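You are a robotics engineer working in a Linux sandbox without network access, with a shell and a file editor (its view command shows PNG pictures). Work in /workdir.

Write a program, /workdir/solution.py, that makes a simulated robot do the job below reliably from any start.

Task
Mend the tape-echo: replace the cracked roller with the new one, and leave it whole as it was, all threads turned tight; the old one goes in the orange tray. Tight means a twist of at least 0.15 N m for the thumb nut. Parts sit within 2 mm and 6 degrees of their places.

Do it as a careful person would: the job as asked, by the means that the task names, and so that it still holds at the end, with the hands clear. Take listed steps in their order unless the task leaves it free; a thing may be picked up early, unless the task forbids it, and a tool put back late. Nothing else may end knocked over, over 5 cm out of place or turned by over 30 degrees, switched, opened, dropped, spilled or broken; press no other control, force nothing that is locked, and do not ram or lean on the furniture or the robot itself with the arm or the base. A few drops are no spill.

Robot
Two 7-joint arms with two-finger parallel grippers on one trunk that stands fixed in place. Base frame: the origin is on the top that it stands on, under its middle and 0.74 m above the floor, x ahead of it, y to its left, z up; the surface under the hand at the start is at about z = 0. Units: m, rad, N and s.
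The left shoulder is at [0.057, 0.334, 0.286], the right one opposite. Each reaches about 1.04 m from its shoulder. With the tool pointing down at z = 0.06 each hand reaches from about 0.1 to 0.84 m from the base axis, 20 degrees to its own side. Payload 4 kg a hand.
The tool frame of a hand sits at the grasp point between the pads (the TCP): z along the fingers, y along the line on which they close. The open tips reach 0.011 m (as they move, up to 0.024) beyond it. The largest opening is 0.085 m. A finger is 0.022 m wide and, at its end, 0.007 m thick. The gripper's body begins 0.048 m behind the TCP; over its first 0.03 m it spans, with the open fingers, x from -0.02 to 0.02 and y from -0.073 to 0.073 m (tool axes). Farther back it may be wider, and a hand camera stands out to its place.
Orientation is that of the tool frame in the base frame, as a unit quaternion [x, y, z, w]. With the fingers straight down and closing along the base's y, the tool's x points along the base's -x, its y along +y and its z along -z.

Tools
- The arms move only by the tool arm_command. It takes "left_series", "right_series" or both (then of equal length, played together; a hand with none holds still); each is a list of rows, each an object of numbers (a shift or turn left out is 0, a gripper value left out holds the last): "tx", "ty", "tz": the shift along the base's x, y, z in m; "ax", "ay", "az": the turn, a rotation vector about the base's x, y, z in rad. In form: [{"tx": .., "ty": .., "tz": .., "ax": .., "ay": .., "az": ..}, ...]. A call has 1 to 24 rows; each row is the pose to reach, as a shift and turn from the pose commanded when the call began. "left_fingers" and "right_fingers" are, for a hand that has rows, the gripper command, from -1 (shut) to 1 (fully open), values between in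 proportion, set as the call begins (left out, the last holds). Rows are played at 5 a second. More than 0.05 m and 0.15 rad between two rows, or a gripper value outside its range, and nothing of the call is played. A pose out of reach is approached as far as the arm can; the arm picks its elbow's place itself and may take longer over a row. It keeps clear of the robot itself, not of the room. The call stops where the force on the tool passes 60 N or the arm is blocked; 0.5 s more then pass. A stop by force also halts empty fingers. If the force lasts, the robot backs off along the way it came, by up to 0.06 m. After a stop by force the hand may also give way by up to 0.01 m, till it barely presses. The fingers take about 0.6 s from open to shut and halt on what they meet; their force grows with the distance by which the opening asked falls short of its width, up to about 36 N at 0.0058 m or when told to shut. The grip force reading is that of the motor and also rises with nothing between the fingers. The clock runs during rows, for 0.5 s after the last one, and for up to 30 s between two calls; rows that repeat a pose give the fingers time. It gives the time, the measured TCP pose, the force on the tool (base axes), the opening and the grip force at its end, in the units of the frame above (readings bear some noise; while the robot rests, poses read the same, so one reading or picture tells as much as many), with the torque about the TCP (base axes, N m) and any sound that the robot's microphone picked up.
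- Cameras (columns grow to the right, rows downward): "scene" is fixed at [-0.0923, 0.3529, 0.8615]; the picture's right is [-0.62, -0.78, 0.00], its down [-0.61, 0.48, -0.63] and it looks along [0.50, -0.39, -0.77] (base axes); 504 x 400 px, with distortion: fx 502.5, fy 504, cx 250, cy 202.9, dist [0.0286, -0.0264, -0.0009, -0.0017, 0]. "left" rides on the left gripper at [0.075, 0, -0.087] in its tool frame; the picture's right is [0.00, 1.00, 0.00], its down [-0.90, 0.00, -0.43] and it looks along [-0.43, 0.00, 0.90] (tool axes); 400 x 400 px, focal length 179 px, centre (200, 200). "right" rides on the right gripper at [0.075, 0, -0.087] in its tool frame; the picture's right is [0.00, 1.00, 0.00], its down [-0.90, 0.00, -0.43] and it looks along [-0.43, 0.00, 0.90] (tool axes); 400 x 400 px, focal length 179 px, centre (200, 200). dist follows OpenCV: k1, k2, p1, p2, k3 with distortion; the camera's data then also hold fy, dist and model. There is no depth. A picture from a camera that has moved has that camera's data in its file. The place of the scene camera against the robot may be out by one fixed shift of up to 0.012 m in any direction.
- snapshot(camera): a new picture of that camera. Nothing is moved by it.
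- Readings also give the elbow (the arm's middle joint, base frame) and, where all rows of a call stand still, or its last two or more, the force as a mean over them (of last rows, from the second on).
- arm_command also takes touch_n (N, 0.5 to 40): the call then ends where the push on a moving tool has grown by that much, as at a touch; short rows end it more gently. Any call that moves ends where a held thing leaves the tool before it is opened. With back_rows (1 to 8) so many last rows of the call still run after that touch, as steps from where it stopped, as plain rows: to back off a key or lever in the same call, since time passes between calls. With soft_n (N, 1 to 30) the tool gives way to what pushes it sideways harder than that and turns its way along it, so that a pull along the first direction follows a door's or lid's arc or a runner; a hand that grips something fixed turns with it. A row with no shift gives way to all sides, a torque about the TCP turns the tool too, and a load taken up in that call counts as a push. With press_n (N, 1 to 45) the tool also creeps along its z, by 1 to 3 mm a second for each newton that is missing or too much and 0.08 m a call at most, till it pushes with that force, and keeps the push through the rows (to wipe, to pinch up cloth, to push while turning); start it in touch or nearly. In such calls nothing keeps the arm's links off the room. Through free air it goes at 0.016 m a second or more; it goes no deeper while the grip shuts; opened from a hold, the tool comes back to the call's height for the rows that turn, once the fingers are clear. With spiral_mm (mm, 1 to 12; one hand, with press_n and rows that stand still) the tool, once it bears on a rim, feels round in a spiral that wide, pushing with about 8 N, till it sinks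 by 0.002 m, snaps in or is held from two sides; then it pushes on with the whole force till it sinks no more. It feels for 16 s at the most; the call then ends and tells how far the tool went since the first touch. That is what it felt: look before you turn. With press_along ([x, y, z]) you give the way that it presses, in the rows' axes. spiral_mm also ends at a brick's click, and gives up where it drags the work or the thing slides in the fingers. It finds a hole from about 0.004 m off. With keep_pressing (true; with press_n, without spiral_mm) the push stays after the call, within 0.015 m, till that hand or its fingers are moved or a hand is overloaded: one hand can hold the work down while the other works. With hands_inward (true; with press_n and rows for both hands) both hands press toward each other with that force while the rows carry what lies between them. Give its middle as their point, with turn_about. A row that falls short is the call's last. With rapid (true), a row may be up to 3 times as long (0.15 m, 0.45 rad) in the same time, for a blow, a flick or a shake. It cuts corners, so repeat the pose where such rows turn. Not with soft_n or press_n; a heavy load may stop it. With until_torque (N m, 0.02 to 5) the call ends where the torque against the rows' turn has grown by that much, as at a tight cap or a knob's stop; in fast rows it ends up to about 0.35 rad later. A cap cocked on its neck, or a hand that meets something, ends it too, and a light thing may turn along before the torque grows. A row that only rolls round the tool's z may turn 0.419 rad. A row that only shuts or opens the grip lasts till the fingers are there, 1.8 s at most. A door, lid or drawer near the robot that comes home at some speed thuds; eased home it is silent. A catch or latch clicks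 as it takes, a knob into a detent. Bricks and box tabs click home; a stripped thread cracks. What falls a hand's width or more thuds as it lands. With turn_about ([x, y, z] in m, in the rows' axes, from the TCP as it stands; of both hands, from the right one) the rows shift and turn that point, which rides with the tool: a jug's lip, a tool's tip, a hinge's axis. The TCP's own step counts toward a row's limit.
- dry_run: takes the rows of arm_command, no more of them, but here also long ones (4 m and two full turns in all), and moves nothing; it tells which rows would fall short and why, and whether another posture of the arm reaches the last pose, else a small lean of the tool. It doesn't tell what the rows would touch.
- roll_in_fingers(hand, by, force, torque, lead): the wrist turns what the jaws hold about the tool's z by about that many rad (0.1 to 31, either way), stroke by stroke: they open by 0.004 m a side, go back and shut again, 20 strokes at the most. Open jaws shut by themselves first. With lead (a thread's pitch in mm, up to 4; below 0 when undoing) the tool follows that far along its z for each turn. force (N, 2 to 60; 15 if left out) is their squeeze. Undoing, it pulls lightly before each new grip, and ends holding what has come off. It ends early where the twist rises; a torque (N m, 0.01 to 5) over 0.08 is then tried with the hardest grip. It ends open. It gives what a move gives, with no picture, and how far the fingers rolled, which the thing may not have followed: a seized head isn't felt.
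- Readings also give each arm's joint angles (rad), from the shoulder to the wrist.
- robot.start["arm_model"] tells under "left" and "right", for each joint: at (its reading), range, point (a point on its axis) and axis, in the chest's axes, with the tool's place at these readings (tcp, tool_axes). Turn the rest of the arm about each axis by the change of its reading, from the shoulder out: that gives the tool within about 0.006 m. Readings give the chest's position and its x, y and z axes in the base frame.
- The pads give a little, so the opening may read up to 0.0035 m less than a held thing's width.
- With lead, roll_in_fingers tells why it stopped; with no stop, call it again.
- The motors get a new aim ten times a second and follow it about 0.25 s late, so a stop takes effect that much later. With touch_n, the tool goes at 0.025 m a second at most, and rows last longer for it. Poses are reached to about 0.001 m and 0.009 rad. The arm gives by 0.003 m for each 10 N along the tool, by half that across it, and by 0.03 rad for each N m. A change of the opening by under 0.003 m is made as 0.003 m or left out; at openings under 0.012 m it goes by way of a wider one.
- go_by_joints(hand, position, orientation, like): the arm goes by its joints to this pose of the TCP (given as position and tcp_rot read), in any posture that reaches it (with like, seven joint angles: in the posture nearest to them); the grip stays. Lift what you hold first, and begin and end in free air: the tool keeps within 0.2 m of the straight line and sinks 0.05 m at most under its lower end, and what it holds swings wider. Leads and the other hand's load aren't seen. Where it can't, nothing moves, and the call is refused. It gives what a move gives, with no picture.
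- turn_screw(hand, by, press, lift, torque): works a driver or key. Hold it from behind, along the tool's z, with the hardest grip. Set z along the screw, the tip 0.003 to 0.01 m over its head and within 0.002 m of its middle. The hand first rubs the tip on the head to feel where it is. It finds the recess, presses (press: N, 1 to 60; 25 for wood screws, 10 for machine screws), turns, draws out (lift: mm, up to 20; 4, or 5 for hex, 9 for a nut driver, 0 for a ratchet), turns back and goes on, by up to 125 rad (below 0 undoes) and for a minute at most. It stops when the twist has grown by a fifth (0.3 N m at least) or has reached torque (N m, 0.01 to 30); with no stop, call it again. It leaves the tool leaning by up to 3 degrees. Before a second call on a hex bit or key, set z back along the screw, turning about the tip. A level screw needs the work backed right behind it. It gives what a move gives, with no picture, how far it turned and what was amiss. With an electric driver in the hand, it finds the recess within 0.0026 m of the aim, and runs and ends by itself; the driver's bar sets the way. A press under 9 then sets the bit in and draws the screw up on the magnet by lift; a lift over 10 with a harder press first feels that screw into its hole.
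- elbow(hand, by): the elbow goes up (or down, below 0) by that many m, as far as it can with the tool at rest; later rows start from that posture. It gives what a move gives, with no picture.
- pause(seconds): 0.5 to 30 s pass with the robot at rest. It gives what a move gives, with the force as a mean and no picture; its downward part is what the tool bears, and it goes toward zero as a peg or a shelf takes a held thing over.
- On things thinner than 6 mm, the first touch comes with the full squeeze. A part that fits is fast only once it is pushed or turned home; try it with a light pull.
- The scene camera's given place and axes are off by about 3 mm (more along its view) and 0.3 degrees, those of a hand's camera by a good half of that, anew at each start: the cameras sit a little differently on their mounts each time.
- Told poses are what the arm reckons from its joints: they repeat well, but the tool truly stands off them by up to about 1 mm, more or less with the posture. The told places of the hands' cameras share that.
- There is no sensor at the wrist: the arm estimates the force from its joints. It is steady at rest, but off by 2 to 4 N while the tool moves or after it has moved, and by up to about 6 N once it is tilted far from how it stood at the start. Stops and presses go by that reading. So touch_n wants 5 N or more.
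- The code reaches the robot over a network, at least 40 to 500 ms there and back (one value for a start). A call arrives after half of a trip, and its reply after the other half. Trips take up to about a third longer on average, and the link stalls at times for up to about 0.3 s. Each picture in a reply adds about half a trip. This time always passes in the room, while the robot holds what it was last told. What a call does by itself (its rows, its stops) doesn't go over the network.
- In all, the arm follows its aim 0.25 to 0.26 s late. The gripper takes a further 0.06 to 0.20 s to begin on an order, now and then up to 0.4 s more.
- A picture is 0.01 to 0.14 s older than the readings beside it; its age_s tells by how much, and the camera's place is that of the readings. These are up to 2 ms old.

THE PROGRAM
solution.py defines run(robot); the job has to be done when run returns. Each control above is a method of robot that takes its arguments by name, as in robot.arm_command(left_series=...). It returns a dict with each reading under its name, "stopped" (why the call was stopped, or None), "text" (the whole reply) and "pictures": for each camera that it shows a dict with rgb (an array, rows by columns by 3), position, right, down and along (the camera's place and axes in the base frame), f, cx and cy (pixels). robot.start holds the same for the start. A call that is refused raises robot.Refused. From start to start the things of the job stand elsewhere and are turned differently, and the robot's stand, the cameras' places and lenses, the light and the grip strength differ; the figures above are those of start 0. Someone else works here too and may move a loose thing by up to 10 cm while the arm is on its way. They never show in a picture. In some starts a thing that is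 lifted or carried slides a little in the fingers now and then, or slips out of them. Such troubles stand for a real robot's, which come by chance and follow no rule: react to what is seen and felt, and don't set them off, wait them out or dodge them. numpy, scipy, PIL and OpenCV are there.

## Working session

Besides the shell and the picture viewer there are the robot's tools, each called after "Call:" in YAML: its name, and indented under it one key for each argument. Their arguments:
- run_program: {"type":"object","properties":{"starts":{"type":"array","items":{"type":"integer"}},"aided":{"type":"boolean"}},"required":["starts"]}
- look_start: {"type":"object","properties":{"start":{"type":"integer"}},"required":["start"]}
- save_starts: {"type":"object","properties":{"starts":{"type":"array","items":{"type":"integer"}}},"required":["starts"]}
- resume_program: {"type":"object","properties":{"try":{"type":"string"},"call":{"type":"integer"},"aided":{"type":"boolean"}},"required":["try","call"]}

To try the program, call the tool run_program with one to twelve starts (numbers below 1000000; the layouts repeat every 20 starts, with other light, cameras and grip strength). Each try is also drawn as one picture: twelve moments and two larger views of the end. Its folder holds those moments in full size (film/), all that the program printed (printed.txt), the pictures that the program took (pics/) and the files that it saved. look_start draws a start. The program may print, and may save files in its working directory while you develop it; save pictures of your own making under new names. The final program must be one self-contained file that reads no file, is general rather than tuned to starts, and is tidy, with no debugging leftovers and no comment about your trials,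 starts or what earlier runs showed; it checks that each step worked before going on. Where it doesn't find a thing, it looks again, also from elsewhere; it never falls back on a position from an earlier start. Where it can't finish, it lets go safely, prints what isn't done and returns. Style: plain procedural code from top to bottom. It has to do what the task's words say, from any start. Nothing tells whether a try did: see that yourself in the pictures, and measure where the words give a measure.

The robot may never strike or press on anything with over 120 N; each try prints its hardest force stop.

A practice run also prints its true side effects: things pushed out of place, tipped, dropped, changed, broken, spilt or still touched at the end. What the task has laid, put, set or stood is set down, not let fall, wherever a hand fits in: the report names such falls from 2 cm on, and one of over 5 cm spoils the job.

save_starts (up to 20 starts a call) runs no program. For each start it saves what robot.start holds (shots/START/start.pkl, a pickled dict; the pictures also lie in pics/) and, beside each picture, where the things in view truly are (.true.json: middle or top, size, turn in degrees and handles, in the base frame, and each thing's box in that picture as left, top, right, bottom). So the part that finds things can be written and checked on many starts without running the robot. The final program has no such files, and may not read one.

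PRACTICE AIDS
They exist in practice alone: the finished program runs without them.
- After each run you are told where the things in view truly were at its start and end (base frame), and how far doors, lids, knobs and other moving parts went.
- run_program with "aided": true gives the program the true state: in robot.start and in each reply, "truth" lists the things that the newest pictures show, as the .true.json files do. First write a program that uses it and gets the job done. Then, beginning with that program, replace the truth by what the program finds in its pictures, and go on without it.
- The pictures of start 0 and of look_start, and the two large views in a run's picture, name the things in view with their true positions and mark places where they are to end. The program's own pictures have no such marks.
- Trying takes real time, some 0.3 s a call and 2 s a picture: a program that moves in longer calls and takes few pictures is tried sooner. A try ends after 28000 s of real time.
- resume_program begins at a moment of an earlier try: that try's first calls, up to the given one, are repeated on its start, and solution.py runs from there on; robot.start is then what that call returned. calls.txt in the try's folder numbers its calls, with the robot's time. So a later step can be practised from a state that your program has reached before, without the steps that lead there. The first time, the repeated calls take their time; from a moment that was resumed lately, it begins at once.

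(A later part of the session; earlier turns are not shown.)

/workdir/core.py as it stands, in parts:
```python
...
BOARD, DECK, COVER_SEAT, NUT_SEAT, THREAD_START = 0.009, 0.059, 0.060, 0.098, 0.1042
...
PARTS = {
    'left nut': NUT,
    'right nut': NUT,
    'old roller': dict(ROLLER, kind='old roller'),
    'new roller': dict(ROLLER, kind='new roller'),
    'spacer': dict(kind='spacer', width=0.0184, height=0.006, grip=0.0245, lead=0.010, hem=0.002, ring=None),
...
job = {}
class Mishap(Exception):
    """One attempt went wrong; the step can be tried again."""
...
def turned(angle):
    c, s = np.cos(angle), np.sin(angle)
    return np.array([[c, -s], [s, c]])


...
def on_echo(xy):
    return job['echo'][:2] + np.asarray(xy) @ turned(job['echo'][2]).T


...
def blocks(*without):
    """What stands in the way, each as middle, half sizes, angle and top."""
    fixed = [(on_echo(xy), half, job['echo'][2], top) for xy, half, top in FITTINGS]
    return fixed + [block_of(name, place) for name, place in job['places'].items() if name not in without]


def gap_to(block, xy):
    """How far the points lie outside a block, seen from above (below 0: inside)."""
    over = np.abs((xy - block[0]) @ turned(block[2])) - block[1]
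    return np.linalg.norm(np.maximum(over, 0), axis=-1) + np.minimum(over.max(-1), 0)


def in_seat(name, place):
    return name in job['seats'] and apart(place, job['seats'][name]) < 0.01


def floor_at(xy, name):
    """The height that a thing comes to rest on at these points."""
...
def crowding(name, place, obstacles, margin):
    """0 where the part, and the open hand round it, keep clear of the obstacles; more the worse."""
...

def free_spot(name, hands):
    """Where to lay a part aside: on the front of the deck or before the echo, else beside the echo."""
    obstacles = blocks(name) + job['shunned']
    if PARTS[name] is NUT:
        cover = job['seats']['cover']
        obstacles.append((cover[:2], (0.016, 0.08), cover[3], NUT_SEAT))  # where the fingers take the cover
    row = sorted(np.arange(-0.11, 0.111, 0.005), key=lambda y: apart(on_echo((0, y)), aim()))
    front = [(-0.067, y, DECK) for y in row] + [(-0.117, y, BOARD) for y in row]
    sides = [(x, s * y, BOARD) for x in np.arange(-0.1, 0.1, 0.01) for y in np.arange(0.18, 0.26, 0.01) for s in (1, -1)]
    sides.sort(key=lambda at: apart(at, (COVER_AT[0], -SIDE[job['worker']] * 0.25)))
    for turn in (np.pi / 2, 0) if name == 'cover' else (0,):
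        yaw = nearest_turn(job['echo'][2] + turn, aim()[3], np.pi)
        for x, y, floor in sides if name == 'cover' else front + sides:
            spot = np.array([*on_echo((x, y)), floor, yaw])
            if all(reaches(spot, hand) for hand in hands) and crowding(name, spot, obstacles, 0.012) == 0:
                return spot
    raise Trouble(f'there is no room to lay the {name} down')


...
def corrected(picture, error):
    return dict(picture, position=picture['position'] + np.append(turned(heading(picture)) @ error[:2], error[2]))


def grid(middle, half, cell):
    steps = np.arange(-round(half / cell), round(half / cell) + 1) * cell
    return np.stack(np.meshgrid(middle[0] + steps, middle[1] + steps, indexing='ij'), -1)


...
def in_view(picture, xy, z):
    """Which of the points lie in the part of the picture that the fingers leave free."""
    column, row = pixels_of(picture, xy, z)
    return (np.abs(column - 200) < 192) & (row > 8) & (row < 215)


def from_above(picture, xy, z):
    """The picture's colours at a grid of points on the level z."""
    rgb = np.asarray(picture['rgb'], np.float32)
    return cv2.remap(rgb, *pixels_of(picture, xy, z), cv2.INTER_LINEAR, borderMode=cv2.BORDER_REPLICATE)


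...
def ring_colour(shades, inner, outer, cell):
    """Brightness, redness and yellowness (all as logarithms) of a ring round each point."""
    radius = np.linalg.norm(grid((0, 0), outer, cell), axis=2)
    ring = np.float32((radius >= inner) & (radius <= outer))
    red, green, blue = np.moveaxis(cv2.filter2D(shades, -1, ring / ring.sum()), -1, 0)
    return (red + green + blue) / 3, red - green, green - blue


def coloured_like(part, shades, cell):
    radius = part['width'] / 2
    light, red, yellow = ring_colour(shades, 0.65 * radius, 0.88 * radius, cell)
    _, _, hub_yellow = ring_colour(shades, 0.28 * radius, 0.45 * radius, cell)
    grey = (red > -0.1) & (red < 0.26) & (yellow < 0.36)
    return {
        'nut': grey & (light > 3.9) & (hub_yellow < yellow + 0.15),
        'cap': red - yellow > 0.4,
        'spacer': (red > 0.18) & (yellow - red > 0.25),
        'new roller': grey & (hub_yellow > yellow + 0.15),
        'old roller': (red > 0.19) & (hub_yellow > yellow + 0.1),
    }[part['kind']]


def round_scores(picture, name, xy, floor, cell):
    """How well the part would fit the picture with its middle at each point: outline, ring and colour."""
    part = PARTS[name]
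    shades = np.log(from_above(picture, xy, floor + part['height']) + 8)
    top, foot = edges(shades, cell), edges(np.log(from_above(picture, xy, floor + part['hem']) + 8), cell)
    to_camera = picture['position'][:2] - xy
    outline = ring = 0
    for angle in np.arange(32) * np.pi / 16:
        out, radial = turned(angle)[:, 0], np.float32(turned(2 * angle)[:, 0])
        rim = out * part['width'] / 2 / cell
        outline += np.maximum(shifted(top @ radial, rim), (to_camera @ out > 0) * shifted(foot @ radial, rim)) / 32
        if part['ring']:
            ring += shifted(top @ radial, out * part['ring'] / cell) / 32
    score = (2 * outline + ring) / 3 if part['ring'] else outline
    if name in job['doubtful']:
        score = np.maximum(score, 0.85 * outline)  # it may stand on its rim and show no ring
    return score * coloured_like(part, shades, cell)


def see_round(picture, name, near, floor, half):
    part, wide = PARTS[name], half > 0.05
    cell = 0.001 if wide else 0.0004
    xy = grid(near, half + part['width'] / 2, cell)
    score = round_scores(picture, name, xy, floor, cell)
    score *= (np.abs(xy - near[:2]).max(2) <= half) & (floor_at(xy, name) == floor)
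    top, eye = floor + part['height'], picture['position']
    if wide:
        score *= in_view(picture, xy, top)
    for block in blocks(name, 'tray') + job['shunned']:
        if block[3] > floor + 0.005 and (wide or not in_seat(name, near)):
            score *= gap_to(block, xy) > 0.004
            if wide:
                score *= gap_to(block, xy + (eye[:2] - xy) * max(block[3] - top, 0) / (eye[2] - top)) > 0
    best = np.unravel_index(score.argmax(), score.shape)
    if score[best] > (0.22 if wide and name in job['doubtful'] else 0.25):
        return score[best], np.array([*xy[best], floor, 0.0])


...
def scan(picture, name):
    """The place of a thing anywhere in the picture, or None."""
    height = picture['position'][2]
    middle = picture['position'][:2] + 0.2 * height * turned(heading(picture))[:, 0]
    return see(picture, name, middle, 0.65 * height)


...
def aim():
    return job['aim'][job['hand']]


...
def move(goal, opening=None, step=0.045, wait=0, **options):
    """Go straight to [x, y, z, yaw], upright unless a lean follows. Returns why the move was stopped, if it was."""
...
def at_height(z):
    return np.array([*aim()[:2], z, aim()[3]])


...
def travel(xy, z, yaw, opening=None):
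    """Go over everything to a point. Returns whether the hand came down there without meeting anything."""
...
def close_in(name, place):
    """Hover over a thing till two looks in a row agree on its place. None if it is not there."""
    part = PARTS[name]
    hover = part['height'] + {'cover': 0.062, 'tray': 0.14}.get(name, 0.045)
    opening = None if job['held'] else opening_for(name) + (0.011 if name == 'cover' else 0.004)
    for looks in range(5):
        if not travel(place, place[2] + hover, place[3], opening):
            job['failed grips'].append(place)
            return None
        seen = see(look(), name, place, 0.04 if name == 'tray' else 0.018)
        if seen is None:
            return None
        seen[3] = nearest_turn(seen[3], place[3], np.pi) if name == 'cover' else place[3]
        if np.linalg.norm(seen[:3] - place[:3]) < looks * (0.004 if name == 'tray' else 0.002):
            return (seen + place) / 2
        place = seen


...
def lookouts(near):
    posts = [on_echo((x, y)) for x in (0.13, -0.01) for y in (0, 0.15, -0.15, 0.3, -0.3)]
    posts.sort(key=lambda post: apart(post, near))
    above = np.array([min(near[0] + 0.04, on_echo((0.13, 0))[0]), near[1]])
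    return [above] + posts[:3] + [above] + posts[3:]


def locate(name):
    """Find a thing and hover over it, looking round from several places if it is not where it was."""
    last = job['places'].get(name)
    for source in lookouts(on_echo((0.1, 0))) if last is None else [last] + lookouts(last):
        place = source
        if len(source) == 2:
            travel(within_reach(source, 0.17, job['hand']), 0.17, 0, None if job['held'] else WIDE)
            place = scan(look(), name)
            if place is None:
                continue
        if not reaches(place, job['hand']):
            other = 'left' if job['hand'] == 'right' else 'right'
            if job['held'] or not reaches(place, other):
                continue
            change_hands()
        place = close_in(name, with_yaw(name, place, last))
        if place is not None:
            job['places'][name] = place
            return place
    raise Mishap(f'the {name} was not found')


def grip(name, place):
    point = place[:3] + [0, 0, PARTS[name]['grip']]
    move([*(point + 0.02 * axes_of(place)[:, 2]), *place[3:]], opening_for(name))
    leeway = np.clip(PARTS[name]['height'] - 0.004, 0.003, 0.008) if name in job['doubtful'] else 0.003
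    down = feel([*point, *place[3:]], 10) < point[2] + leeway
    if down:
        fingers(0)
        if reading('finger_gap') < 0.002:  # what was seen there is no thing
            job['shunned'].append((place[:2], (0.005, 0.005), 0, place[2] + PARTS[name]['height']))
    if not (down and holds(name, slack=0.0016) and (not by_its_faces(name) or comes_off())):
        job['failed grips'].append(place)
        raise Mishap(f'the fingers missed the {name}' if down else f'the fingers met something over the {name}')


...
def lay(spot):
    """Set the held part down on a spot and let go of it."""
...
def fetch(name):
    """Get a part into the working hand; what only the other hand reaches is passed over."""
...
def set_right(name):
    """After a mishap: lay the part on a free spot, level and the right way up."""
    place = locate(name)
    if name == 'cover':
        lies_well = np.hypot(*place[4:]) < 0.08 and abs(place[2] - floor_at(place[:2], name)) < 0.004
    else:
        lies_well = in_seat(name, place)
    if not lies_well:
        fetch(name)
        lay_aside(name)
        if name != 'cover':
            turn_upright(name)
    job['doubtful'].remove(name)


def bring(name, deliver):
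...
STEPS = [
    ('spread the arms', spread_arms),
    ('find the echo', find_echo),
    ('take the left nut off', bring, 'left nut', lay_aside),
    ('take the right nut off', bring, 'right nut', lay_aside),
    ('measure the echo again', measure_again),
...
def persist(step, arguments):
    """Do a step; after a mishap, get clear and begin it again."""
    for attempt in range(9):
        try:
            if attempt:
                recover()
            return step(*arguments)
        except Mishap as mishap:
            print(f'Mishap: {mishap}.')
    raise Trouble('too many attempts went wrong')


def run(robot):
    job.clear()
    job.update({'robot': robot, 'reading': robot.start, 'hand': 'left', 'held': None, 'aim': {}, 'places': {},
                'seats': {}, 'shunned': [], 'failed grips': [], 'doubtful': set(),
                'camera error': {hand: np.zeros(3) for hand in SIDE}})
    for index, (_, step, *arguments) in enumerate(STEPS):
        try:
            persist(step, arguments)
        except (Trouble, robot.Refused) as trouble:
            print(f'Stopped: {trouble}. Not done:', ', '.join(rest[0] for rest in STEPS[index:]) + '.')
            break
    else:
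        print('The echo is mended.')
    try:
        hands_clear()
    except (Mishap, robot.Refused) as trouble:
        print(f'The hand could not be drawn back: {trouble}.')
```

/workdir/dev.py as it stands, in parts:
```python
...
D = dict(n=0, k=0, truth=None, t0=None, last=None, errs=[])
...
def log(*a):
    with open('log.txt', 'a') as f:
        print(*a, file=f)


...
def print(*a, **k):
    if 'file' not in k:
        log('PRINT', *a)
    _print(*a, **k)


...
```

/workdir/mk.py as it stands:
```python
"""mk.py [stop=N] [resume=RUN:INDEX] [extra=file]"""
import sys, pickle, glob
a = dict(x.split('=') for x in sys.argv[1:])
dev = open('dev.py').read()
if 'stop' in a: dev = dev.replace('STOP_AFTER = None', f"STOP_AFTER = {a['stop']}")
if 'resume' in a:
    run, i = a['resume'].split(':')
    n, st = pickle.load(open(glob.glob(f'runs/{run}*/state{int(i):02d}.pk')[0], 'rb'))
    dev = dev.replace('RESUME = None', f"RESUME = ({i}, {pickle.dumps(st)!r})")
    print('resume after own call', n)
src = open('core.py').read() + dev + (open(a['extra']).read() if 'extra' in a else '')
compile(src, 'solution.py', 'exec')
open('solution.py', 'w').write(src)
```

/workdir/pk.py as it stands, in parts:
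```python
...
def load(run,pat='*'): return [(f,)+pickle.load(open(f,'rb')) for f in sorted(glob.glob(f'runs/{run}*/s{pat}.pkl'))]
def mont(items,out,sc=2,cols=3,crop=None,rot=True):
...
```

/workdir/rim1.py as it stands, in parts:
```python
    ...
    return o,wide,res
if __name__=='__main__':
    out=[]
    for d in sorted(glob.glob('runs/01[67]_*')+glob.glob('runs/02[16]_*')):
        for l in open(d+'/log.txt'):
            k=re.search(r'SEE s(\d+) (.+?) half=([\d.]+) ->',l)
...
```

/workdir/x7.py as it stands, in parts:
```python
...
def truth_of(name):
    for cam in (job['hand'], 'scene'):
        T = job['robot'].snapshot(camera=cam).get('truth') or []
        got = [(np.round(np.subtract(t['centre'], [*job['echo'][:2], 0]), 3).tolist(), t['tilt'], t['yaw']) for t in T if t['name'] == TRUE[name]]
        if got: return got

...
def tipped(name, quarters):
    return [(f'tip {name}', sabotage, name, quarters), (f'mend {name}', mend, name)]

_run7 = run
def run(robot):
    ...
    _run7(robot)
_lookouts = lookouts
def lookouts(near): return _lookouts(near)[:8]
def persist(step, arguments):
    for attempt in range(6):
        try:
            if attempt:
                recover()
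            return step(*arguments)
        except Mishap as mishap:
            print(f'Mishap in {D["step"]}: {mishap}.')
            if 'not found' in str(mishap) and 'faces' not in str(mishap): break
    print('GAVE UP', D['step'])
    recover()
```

```bash
cd /workdir; cat > st1.py <<'E'
import glob,re,pickle,numpy as np,sys,core,pk
from core import *
def pairs(runs):
    out=[]
    for d in runs:
        L=[]
        for l in open(d+'/log.txt'):
            k=re.search(r'SEE s(\d+) (.+?) half=([\d.]+) -> .*true=\((\[.*?\]), (\d+)\)',l)
            if k and k[2] not in ('cover','tray'): L.append((k[1],k[2],float(k[3]),eval(k[4]),int(k[5])))
        P={x[0]:pickle.load(open(f'{d}/s{x[0]}.pkl','rb')) for x in L}
        for i,a in enumerate(L):
            for b in L[i+1:i+8]:
                if a[1]!=b[1] or np.linalg.norm(np.subtract(a[3],b[3]))>0.0015 or a[4]!=b[4]: continue
                pa,pb=P[a[0]][0],P[b[0]][0]
                base=np.linalg.norm((pa['position']-pb['position'])[:2])
                c=np.array(a[3])
                ok=all(in_view(p,grid(c,0.012,0.012),c[2]).all() for p in (pa,pb))
                if ok and 0.012<base<0.09 and abs(pa['position'][2]-pb['position'][2])<0.06:
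                    out.append((d,a,b,base,pa,pb,P[a[0]][2]['job'])); break
    return out
if __name__=='__main__':
    R=pairs(sorted(glob.glob('runs/02[167]_*')+glob.glob('runs/01[67]_*')))
    pickle.dump(R,open('v/pairs.pk','wb'))
    import collections
    print(collections.Counter((r[1][1],r[1][4]//30,r[1][2]>.05,r[2][2]>.05) for r in R))
E
python3 st1.py
cat > st2.py <<'E'
from st1 import *
R=pickle.load(open('v/pairs.pk','rb'))
R=[r for r in R if 70<r[1][4]<110]
def fine(p,xy,z,cell):
    s=np.log(from_above(p,xy,z)+8)
    return cv2.GaussianBlur(s,(0,0),0.001/cell)-cv2.GaussianBlur(s,(0,0),0.005/cell)
def misfit(pa,pb,xy,z,cell,size):
    return np.abs(fine(pa,xy,z,cell)-fine(pb,xy,z,cell)).mean(2)
items=[]
for d,a,b,base,pa,pb,J in R[::max(1,len(R)//10)][:10]:
    job.clear(); job.update(J)
    part=PARTS[a[1]]; c=np.array(a[3]); floor=c[2]-part['width']/2; cell=0.001
    floor=float(floor_at(c[:2],a[1]))
    xy=grid(c,0.06,cell)
    A=from_above(pa,xy,floor); B=from_above(pb,xy,floor)
    m0=misfit(pa,pb,xy,floor,cell,0); m1=misfit(pa,pb,xy,floor+0.7*part['width'],cell,0)
    g=lambda m: np.uint8(np.clip(np.dstack([m]*3)*1500,0,255))
    items+=[(f'{d[-2:]} {a[0]} {b[0]} {base*1000:.0f}',np.uint8(A)),('',np.uint8(B)),('',g(m0)),('',g(m1))]
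pk.mont(items,'v/a.png',sc=1.8,cols=8,rot=True)
E
python3 st2.py
```

```text
Counter({('left nut', 3, False, False): 71, ('left nut', 3, True, True): 22, ('left nut', 3, False, True): 10, ('left nut', 0, True, True): 5, ('right nut', 3, True, True): 5, ('left nut', 3, True, False): 5, ('left nut', 0, False, False): 5, ('old roller', 3, True, True): 4, ('left nut', 6, False, True): 3, ('right nut', 3, False, True): 2, ('left nut', 0, False, True): 2, ('cap', 0, False, True): 2, ('left nut', 0, True, False): 2, ('spacer', 6, True, True): 2, ('cap', 3, False, True): 2, ('right nut', 1, False, True): 1, ('right nut', 6, False, True): 1, ('right nut', 0, False, True): 1, ('cap', 6, False, True): 1, ('old roller', 3, False, True): 1})
```

View /workdir/v/a.png

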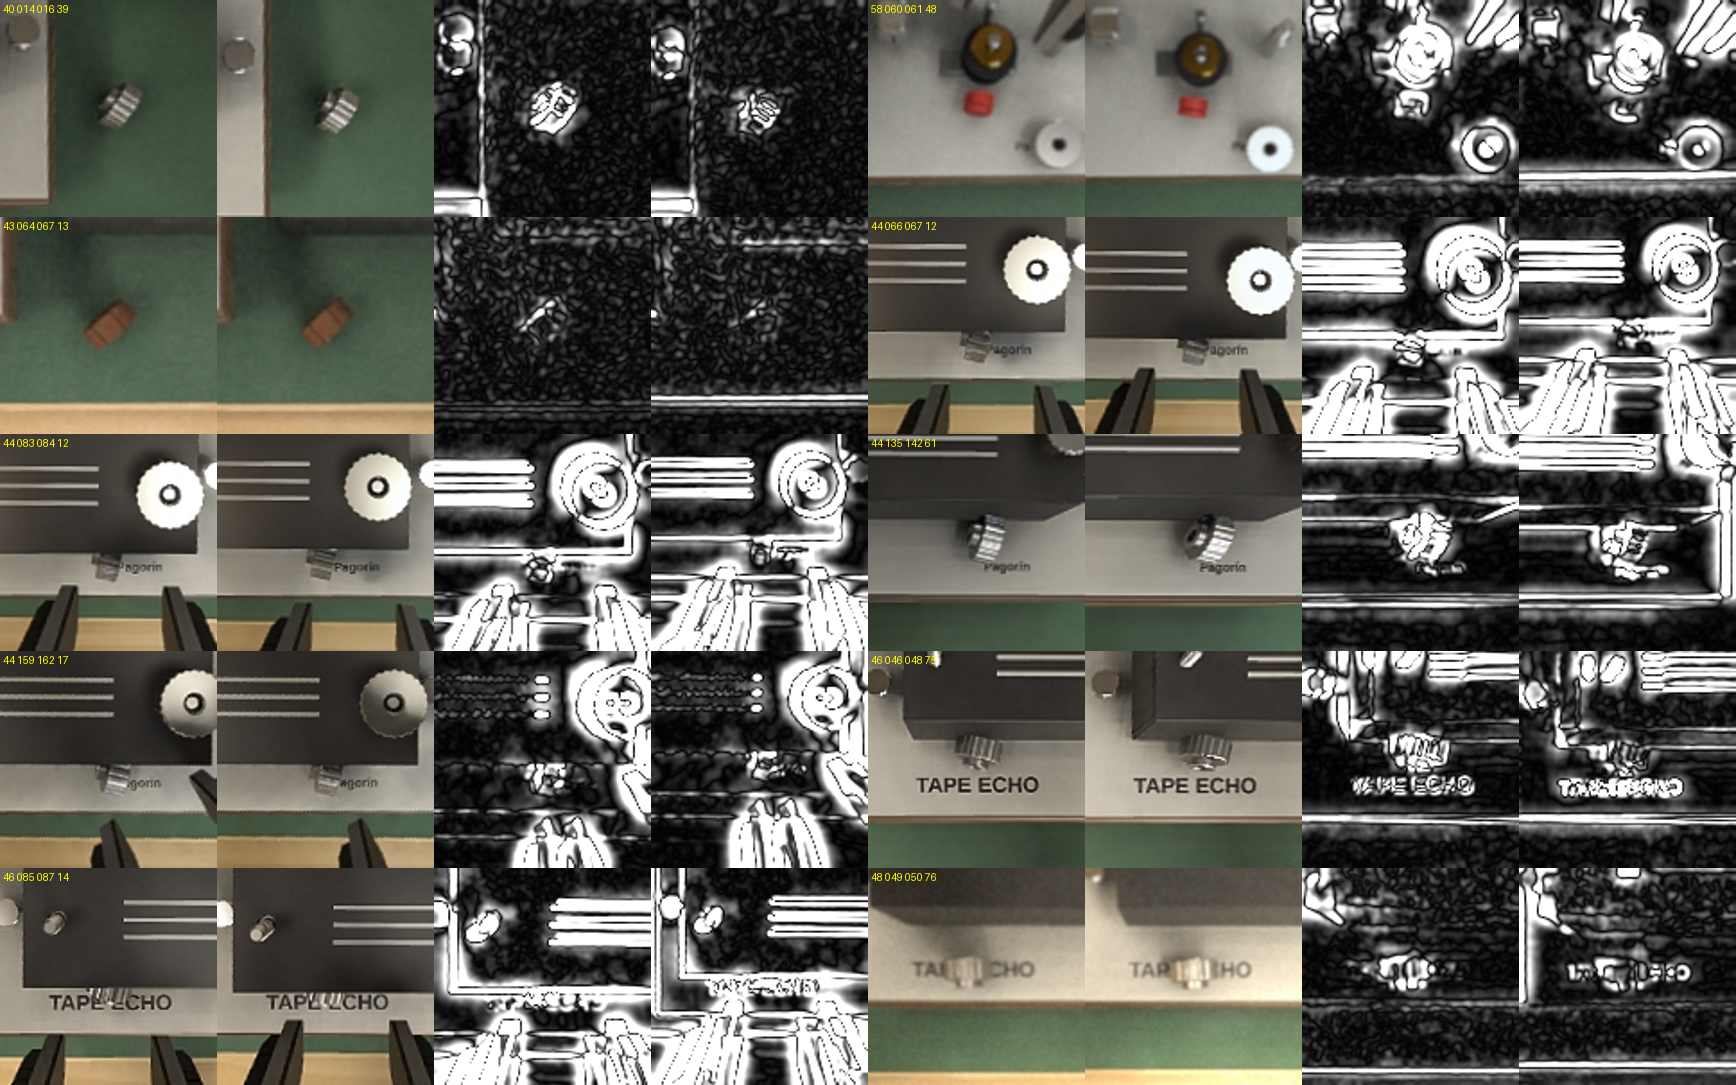

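```bash
cd /workdir; cat > ed7.py <<'E'
s=open('core.py').read()
def rep(a,b):
    global s
    assert s.count(a)==1,(s.count(a),a)
    s=s.replace(a,b)
a=s.index('def coloured_like('); b=s.index('def round_scores(')
s=s[:a]+'''def coloured_like(part, shades, cell, on_rim):
    """Where the colours fit. A part on its rim is sure to cover only its middle, and shows no hub."""
    radius = part['width'] / 2
    body = ring_colour(shades, 0.65 * radius, 0.88 * radius, cell)
    hub = ring_colour(shades, 0.28 * radius, 0.45 * radius, cell)
    light, red, yellow = hub if on_rim else body
    brass = hub[2] - yellow
    grey = (red > -0.1) & (red < 0.26) & (yellow < 0.36)
    return {
        'nut': grey & (light > 3.9) & (brass < 0.15),
        'cap': red - yellow > 0.4,
        'spacer': (red > 0.18) & (yellow - red > 0.25),
        'new roller': grey & (light < 4.3 if on_rim else brass > 0.15),
        'old roller': (red > 0.19) & (red > yellow if on_rim else brass > 0.1),
    }[part['kind']]


'''+s[b:]
rep('''    if name in job['doubtful']:
        score = np.maximum(score, 0.85 * outline)  # it may stand on its rim and show no ring
    return score * coloured_like(part, shades, cell)
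''','''    score *= coloured_like(part, shades, cell, on_rim=False)
    if name in job['elusive']:
        score = np.maximum(score, 0.85 * outline * coloured_like(part, shades, cell, on_rim=True))
    return score
''')
rep("    if score[best] > (0.22 if wide and name in job['doubtful'] else 0.25):","    if score[best] > (0.25 if not wide else 0.22 if name in job['elusive'] else 0.31):")
rep('''    for source in lookouts(on_echo((0.1, 0))) if last is None else [last] + lookouts(last):
''','''    sources = lookouts(on_echo((0.1, 0)) if last is None else last)
    if last is not None and all(gap_to(block, last[:2]) > 0 for block in job['shunned']):
        sources.insert(0, last)
    for source in sources:
''')
rep('''    raise Mishap(f'the {name} was not found')
''','''    job['elusive'].add(name)  # it may stand on its rim: a poorer match will do from now on
    raise Mishap(f'the {name} was not found')
''')
rep('''    job['doubtful'].remove(name)
''','''    job['doubtful'].remove(name)
    job['elusive'].discard(name)
''')
rep("'doubtful': set(),","'doubtful': set(), 'elusive': set(),")
open('core.py','w').write(s)
E
cp core.py core_wip2.py; python3 ed7.py
cat > rim3.py <<'E'
import glob,re,pickle,numpy as np,core,sys
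from core import *
np.set_printoptions(precision=2,suppress=True,linewidth=200)
for d in sys.argv[2:]:
  for l in open(d+'/log.txt'):
    k=re.search(r'SEE s(\d+) (.+?) half=([\d.]+) -> .*true=\((\[.*?\]), (\d+)\)',l)
    if k and sys.argv[1] in k[2] and 70<int(k[5])<110:
        p,T,s=pickle.load(open(f'{d}/s{k[1]}.pkl','rb')); job.clear(); job.update(s['job']); job['elusive']={k[2]}
        c=np.array(eval(k[4])); part=PARTS[k[2]]
        if not in_view(p,grid(c,0.01,0.01),c[2]).all(): continue
        floor=float(floor_at(c[:2],k[2])); cell=0.001 if float(k[3])>.05 else .0004
        xy=grid(c,0.012+part['width']/2,cell)
        sc=round_scores(p,k[2],xy,floor,cell)*(np.abs(xy-c[:2]).max(2)<0.012); i=np.unravel_index(sc.argmax(),sc.shape)
        sh=np.log(from_above(p,xy,floor+part['height'])+8)
        col=np.array(ring_colour(sh,.14*part['width'],.225*part['width'],cell))
        w=scan(p,k[2]) if cell==0.001 else None
        print(d[-2:],k[1],k[3],round(float(sc.max()),2),(xy[i]-c[:2])*1000,col[:,i[0],i[1]],col[:,len(xy)//2,len(xy)//2], None if w is None else (w[:2]-c[:2])*1000)
E
python3 rim3.py roller runs/027_start4[23] runs/01[67]_* runs/021_*
echo; grep -h "SEE.*new roller half=0\.[12]" runs/01[4567]*/log.txt runs/02[01]*/log.txt | python3 -c "
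import sys,re,numpy as np
v=[]
for l in sys.stdin:
    k=re.search(r'-> (\[.*?\]) (\[.*?\]) err=(\[.*?\]|None)',l)
    if k and eval(k[3]) and np.hypot(*eval(k[3]))<10: v.append(max(x for x in eval(k[2]) if x))
print(len(v),np.percentile(v,[0,2,5,10,25,50,100]))"
```

```text
42 058 0.018 0.34 [ 6.  -0.8] [4.12 0.27 0.27] [4.12 0.29 0.29] None
42 059 0.167 0.28 [1. 0.] [4.23 0.3  0.26] [4.26 0.29 0.25] [-0.04 -0.68]
42 060 0.167 0.29 [4. 2.] [4.35 0.3  0.28] [4.34 0.29 0.29] [3.84 1.72]
42 061 0.166 0.23 [-3.  7.] [3.85 0.29 0.29] [4.16 0.29 0.27] [-2.42  7.29]
42 063 0.166 0.29 [0. 0.] [4.26 0.29 0.27] [4.26 0.29 0.27] [-0.94 -0.12]
42 065 0.167 0.34 [3. 7.] [4.35 0.3  0.29] [4.1  0.3  0.35] None
43 062 0.018 0.21 [-0.8  2.8] [4.15 0.35 0.29] [4.08 0.31 0.29] None
43 063 0.166 0.17 [1. 0.] [4.4  0.36 0.31] [4.42 0.35 0.31] None
43 064 0.166 0.16 [2. 2.] [4.28 0.33 0.33] [4.42 0.36 0.31] None
43 065 0.166 0.29 [ 0. -4.] [4.14 0.37 0.36] [3.98 0.35 0.38] None
43 066 0.167 0.23 [2. 4.] [4.39 0.35 0.3 ] [4.29 0.32 0.31] [1.97 4.24]
43 067 0.167 0.17 [3. 1.] [4.3  0.32 0.3 ] [4.42 0.35 0.3 ] [ 17.27 183.32]

70 [0.3    0.3338 0.37   0.4    0.45   0.5    0.7   ]
```

```bash
cd /workdir; cat > ed8.py <<'E'
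s=open('core.py').read()
def rep(a,b):
    global s
    assert s.count(a)==1,(s.count(a),a)
    s=s.replace(a,b)
rep("(red > yellow if on_rim else brass > 0.1)","(red > yellow - 0.1 if on_rim else brass > 0.1)")
rep("(0.25 if not wide else 0.22 if name in job['elusive'] else 0.31)","(0.21 if name in job['elusive'] else 0.3 if wide else 0.25)")
rep('''def free_spot(name, hands):''','''def with_room(name, place):
    """Where the hand goes for a part: one that has gone astray is taken off its middle if a wall is close."""
    if name == 'cover' or name not in job['doubtful'] or in_seat(name, place):
        return place
    along = np.append(turned(place[3])[:, 0], [0, 0])
    choices = [place + shift * along for shift in (0, 0.003, -0.003, 0.006, -0.006)]
    return min(choices, key=lambda choice: crowding(name, choice, blocks(name), 0.002))


def free_spot(name, hands):''')
rep("if not travel(place, place[2] + hover, place[3], opening):","if not travel(with_room(name, place), place[2] + hover, place[3], opening):")
rep('''    else:
        grip(name, place)
    job['held'] = name
''','''    else:
        grip(name, with_room(name, place))
    job['held'] = name
''')
rep("for attempt in range(9):","for attempt in range(12):")
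open('core.py','w').write(s)

s=open('x7.py').read()
a=s.index("_run7 = run"); b=s.index("_lookouts = lookouts")
s=s[:a]+'''def wedge(name, wall):
    if name in job['doubtful']: return
    try:
        place = locate(name); place[3] = 0
        travel(place, place[2] + 0.06, 0)
        grip(name, place - [0.005, 0, 0, 0]); job['held'] = name
        move(at_height(aim()[2] + 0.028), step=0.01)
        x, floor = (-0.040, DECK) if wall == 'cover' else (-0.085, BOARD)
        rng = np.random.default_rng(D['n'])
        at = on_echo((x - PARTS[name]['width'] / 2 - 0.0012, rng.uniform(-0.06, 0.08)))
        lay(np.array([at[0] - 0.005, at[1], floor, 0]))
        at = at + rng.normal(0, 0.012, 2)
        job['places'][name] = np.array([*at, floor_at(at, name), 0])
        log('SABOTAGED wedge', name, wall, truth_of(name))
    finally:
        job['doubtful'].add(name)

def misplace(name):
    if name in job['doubtful']: return
    fetch(name)
    lay(np.array([*on_echo((-0.066, -0.035)), DECK, 0]))
    job['places'][name] = np.array([*on_echo((-0.067, 0.045)), DECK, 0])
    log('SABOTAGED misplace', name, truth_of(name))

def then_mend(step, name, *a):
    return [(f'{step.__name__} {name}', step, name, *a), (f'mend {name}', mend, name)]

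_run7 = run
def run(robot):
    if int(np.asarray(robot.start['pictures']['scene']['rgb']).sum()) % 5 < 3:
        STEPS[:] = (STEPS[:3] + then_mend(wedge, 'left nut', 'cover') + then_mend(misplace, 'left nut')
                    + then_mend(wedge, 'left nut', 'deck') + tipped('left nut', 1))
    else:
        STEPS[:] = (STEPS[:7] + then_mend(wedge, 'cap', 'deck') + STEPS[7:8] + then_mend(wedge, 'spacer', 'deck')
                    + tipped('new roller', 1) + [('old', bring, 'old roller', lay_aside)] + tipped('old roller', 1))
    _run7(robot)
'''+s[b:].replace("if 'not found' in str(mishap) and 'faces' not in str(mishap): break","if 'not found' in str(mishap) and 'faces' not in str(mishap) and attempt > 1: break")
open('x7.py','w').write(s)
E
python3 ed8.py; python3 mk.py; python3 mock2.py 1 | tail -3; python3 mk.py extra=x7.py
```

```text
The echo is mended.
calls 311 clock 501.7999999999991
```

Call:
run_program:
  starts: [41,42,43,44,46,48]
  aided: true

```text
start 41: the program ran to its end; ended at 636 s after 506 calls; force stops 0; side effects: none; picture: runs/028_start41/film.png
truly, at the start (base frame, m): new roller middle [0.404, 0.07, 0.015], turned -63.0 degrees; head cover middle [0.263, -0.03, 0.079], turned -90.0 degrees; thumb nut middle [0.263, 0.052, 0.105], turned -90.0 degrees; thumb nut middle [0.263, -0.112, 0.105], turned -90.0 degrees; orange tray top [0.37, -0.255, 0.013], turned -90.0 degrees; echo repeats knob middle [0.334, 0.04, 0.067], turned to 0.0 degrees (shut -135.0, open 135.0); leaflet middle [0.562, -0.04, 0.133], turned -92.0 degrees; echo speed knob middle [0.334, -0.03, 0.067], turned to 0.0 degrees (shut -135.0, open 135.0); scrap tray middle [0.37, -0.255, 0.021], turned -90.0 degrees; echo blend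 knob middle [0.334, -0.1, 0.067], turned to 0.0 degrees (shut -135.0, open 135.0); tape echo middle [0.275, -0.03, 0.06], turned -90.0 degrees; green parts board middle [0.285, -0.03, 0.005], turned -90.0 degrees; drum key middle [0.779, 0.299, 0.066], turned -70.0 degrees
truly, at the end (base frame, m): new roller middle [0.404, 0.07, 0.015], turned -63.0 degrees; head cover middle [0.263, -0.03, 0.079], turned -90.0 degrees; thumb nut middle [0.209, 0.05, 0.066], turned -45.0 degrees; thumb nut middle [0.263, -0.112, 0.105], turned -90.0 degrees; orange tray top [0.37, -0.255, 0.013], turned -90.0 degrees; scrap tray middle [0.37, -0.255, 0.021], turned -90.0 degrees
truly, parts that move: echo repeats knob turns from -135 (shut) to 135 (open) degrees: 0 at the start, 0 to 0 on the way, 0 at the end; echo speed knob turns from -135 (shut) to 135 (open) degrees: 0 at the start, 0 to 0 on the way, 0 at the end; echo blend knob turns from -135 (shut) to 135 (open) degrees: 0 at the start, 0 to 0 on the way, 0 at the end
Mishap in mend left nut: the fingers missed the left nut.
Mishap in mend left nut: the left nut was not found.
Mishap in mend left nut: the fingers met something over the left nut.
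Mishap in mend left nut: the fingers missed the left nut.
Mishap in mend left nut: the fingers met something over the left nut.
The echo is mended.
calls 506 clock 635.6

start 42: the program ran to its end; ended at 816 s after 494 calls; force stops 0; side effects: none; picture: runs/028_start42/film.png
truly, at the start (base frame, m): new roller middle [0.397, 0.255, 0.015], turned 176.0 degrees; head cover middle [0.263, 0.12, 0.079], turned -90.0 degrees; thumb nut middle [0.263, 0.202, 0.105], turned -90.0 degrees; thumb nut middle [0.263, 0.038, 0.105], turned -90.0 degrees; orange tray top [0.37, -0.105, 0.013], turned -90.0 degrees; echo blend knob middle [0.334, 0.05, 0.067], turned to 0.0 degrees (shut -135.0, open 135.0); echo speed knob middle [0.334, 0.12, 0.067], turned to 0.0 degrees (shut -135.0, open 135.0); leaflet middle [0.547, 0.132, 0.133], turned -90.0 degrees; echo repeats knob middle [0.334, 0.19, 0.067], turned to 0.0 degrees (shut -135.0, open 135.0); tape echo middle [0.275, 0.12, 0.06], turned -90.0 degrees; scrap tray middle [0.37, -0.105, 0.021], turned -90.0 degrees; green parts board middle [0.285, 0.12, 0.005], turned -90.0 degrees; drum key middle [0.779, 0.449, 0.066], turned -70.0 degrees
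truly, at the end (base frame, m): new roller middle [0.397, 0.255, 0.015], turned 176.0 degrees; head cover middle [0.263, 0.12, 0.079], turned -90.0 degrees; thumb nut middle [0.206, 0.06, 0.066], turned 170.0 degrees; thumb nut middle [0.263, 0.038, 0.105], turned -90.0 degrees; orange tray top [0.37, -0.105, 0.013], turned -90.0 degrees; echo repeats knob middle [0.334, 0.19, 0.067], turned to 0.0 degrees (shut -135.0, open 135.0)
truly, parts that move: echo blend knob turns from -135 (shut) to 135 (open) degrees: 0 at the start, 0 to 0 on the way, 0 at the end; echo speed knob turns from -135 (shut) to 135 (open) degrees: 0 at the start, 0 to 0 on the way, 0 at the end; echo repeats knob turns from -135 (shut) to 135 (open) degrees: 0 at the start, 0 to 0 on the way, 0 at the end
Mishap in mend left nut: the fingers missed the left nut.
Mishap in mend left nut: the left nut was not found.
The echo is mended.
calls 494 clock 815.9

start 43: the program ran to its end; ended at 1031 s after 584 calls; force stops 0; side effects: none; picture: runs/028_start43/film.png
truly, at the start (base frame, m): new roller middle [0.344, 0.244, 0.015], turned -5.0 degrees; head cover middle [0.263, 0.07, 0.079], turned -90.0 degrees; thumb nut middle [0.263, 0.152, 0.105], turned -90.0 degrees; thumb nut middle [0.263, -0.012, 0.105], turned -90.0 degrees; orange tray top [0.37, -0.155, 0.013], turned -90.0 degrees; echo repeats knob middle [0.334, 0.14, 0.067], turned to 0.0 degrees (shut -135.0, open 135.0); echo speed knob middle [0.334, 0.07, 0.067], turned to 0.0 degrees (shut -135.0, open 135.0); echo blend knob middle [0.334, 0.0, 0.067], turned to 0.0 degrees (shut -135.0, open 135.0); leaflet middle [0.56, 0.044, 0.133], turned -88.0 degrees; tape echo middle [0.275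, 0.07, 0.06], turned -90.0 degrees; green parts board middle [0.285, 0.07, 0.005], turned -90.0 degrees; scrap tray middle [0.37, -0.155, 0.021], turned -90.0 degrees
truly, at the end (base frame, m): new roller middle [0.156, 0.079, 0.015], turned -21.0 degrees; brass spacer middle [0.209, 0.043, 0.062], turned -68.0 degrees; head cover middle [0.266, -0.18, 0.028], turned -90.0 degrees; spindle cap middle [0.208, 0.084, 0.064], turned -69.0 degrees; thumb nut middle [0.207, 0.13, 0.066], turned -68.0 degrees; thumb nut middle [0.208, -0.01, 0.066], turned -69.0 degrees; cracked roller middle [0.204, -0.18, 0.015], turned -140.0 degrees; orange tray top [0.37, -0.155, 0.013], turned -90.0 degrees
truly, parts that move: echo repeats knob turns from -135 (shut) to 135 (open) degrees: 0 at the start, 0 to 0 on the way, -0 at the end; echo speed knob turns from -135 (shut) to 135 (open) degrees: 0 at the start, 0 to 0 on the way, -0 at the end; echo blend knob turns from -135 (shut) to 135 (open) degrees: 0 at the start, 0 to 0 on the way, -0 at the end
Mishap in mend new roller: the new roller was not found.
Mishap in mend old roller: the old roller was not found.
Mishap in mend old roller: the fingers met something over the old roller.
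The echo is mended.
calls 584 clock 1030.7

start 44: the program ran to its end; ended at 730 s after 508 calls; force stops 0; side effects: none; picture: runs/028_start44/film.png
truly, at the start (base frame, m): new roller middle [0.462, 0.171, 0.015], turned 36.0 degrees; head cover middle [0.313, 0.07, 0.079], turned -90.0 degrees; thumb nut middle [0.313, 0.152, 0.105], turned -90.0 degrees; thumb nut middle [0.313, -0.012, 0.105], turned -90.0 degrees; orange tray top [0.42, -0.155, 0.013], turned -90.0 degrees; echo blend knob middle [0.384, 0.0, 0.067], turned to 0.0 degrees (shut -135.0, open 135.0); scrap tray middle [0.42, -0.155, 0.021], turned -90.0 degrees; echo speed knob middle [0.384, 0.07, 0.067], turned to 0.0 degrees (shut -135.0, open 135.0); leaflet middle [0.597, 0.04, 0.133], turned -89.0 degrees; echo repeats knob middle [0.384, 0.14, 0.067], turned to 0.0 degrees (shut -135.0, open 135.0); tape echo middle [0.325, 0.07, 0.06], turned -90.0 degrees; drum key middle [0.829, 0.399, 0.066], turned -70.0 degrees; green parts board middle [0.335, 0.07, 0.005], turned -90.0 degrees; drum tension gauge middle [0.86, 0.26, 0.112], turned -90.0 degrees
truly, at the end (base frame, m): new roller middle [0.462, 0.171, 0.015], turned 36.0 degrees; head cover middle [0.313, 0.069, 0.079], turned -90.0 degrees; thumb nut middle [0.258, 0.011, 0.066], turned -135.0 degrees; thumb nut middle [0.313, -0.013, 0.105], turned -90.0 degrees; orange tray top [0.42, -0.155, 0.013], turned -90.0 degrees
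truly, parts that move: echo blend knob turns from -135 (shut) to 135 (open) degrees: 0 at the start, 0 to 0 on the way, 0 at the end; echo speed knob turns from -135 (shut) to 135 (open) degrees: 0 at the start, 0 to 0 on the way, 0 at the end; echo repeats knob turns from -135 (shut) to 135 (open) degrees: 0 at the start, 0 to 0 on the way, 0 at the end
Mishap in mend left nut: the fingers missed the left nut.
Mishap in mend left nut: the fingers missed the left nut.
Mishap in mend left nut: the left nut was not found.
Mishap in mend left nut: the left nut slipped out of the fingers.
The echo is mended.
calls 508 clock 730.2

start 46: the program ran to its end; ended at 552 s after 398 calls; force stops 0; side effects: none; picture: runs/028_start46/film.png
truly, at the start (base frame, m): new roller middle [0.449, 0.188, 0.015], turned 109.0 degrees; head cover middle [0.313, 0.07, 0.079], turned -90.0 degrees; thumb nut middle [0.313, 0.152, 0.105], turned -90.0 degrees; thumb nut middle [0.313, -0.012, 0.105], turned -90.0 degrees; orange tray top [0.42, -0.155, 0.013], turned -90.0 degrees; echo blend knob middle [0.384, 0.0, 0.067], turned to 0.0 degrees (shut -135.0, open 135.0); echo speed knob middle [0.384, 0.07, 0.067], turned to 0.0 degrees (shut -135.0, open 135.0); echo repeats knob middle [0.384, 0.14, 0.067], turned to 0.0 degrees (shut -135.0, open 135.0); scrap tray middle [0.42, -0.155, 0.021], turned -90.0 degrees; tape echo middle [0.325, 0.07, 0.06], turned -90.0 degrees; leaflet middle [0.603, 0.031, 0.133], turned -87.0 degrees; green parts board middle [0.335, 0.07, 0.005], turned -90.0 degrees
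truly, at the end (base frame, m): new roller middle [0.449, 0.188, 0.015], turned 109.0 degrees; head cover middle [0.312, 0.07, 0.079], turned -90.0 degrees; thumb nut middle [0.258, 0.011, 0.066], turned -135.0 degrees; thumb nut middle [0.313, -0.012, 0.105], turned -90.0 degrees; orange tray top [0.42, -0.155, 0.013], turned -90.0 degrees; label feeder middle [0.156, 0.74, 0.038], turned -90.0 degrees
truly, parts that move: echo blend knob turns from -135 (shut) to 135 (open) degrees: 0 at the start, 0 to 0 on the way, 0 at the end; echo speed knob turns from -135 (shut) to 135 (open) degrees: 0 at the start, 0 to 0 on the way, 0 at the end; echo repeats knob turns from -135 (shut) to 135 (open) degrees: 0 at the start, 0 to 0 on the way, 0 at the end
Mishap in mend left nut: the fingers missed the left nut.
Mishap in mend left nut: the left nut was not found.
The echo is mended.
calls 398 clock 552.4

start 48: the program ran to its end; ended at 519 s after 352 calls; force stops 0; side effects: none; picture: runs/028_start48/film.png
truly, at the start (base frame, m): new roller middle [0.414, 0.06, 0.015], turned -91.0 degrees; head cover middle [0.263, -0.08, 0.079], turned -90.0 degrees; thumb nut middle [0.263, 0.002, 0.105], turned -90.0 degrees; thumb nut middle [0.263, -0.162, 0.105], turned -90.0 degrees; orange tray top [0.37, -0.305, 0.013], turned -90.0 degrees; leaflet middle [0.553, -0.104, 0.133], turned -88.0 degrees; echo repeats knob middle [0.334, -0.01, 0.067], turned to 0.0 degrees (shut -135.0, open 135.0); drum tension gauge middle [0.81, 0.11, 0.112], turned -90.0 degrees; echo speed knob middle [0.334, -0.08, 0.067], turned to 0.0 degrees (shut -135.0, open 135.0); scrap tray middle [0.37, -0.305, 0.021], turned -90.0 degrees; echo blend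 knob middle [0.334, -0.15, 0.067], turned to 0.0 degrees (shut -135.0, open 135.0); tape echo middle [0.275, -0.08, 0.06], turned -90.0 degrees; green parts board middle [0.285, -0.08, 0.005], turned -90.0 degrees
truly, at the end (base frame, m): new roller middle [0.414, 0.06, 0.015], turned -91.0 degrees; head cover middle [0.263, -0.08, 0.079], turned -90.0 degrees; thumb nut middle [0.157, -0.078, 0.021], turned -93.0 degrees; thumb nut middle [0.263, -0.162, 0.105], turned -90.0 degrees; orange tray top [0.37, -0.305, 0.013], turned -90.0 degrees; scrap tray middle [0.37, -0.305, 0.021], turned -90.0 degrees
truly, parts that move: echo repeats knob turns from -135 (shut) to 135 (open) degrees: 0 at the start, 0 to 0 on the way, -0 at the end; echo speed knob turns from -135 (shut) to 135 (open) degrees: 0 at the start, 0 to 0 on the way, -0 at the end; echo blend knob turns from -135 (shut) to 135 (open) degrees: 0 at the start, 0 to 0 on the way, -0 at the end
Mishap in mend left nut: the fingers missed the left nut.
Mishap in mend left nut: the left nut was not found.
Mishap in mend left nut: the arm did not get there (out of reach).
Mishap in mend left nut: the arm did not get there (out of reach).
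Mishap in mend left nut: the arm did not get there (out of reach).
Mishap in mend left nut: the arm did not get there (out of reach).
Mishap in mend left nut: the arm did not get there (out of reach).
GAVE UP mend left nut
The echo is mended.
calls 352 clock 518.9
```

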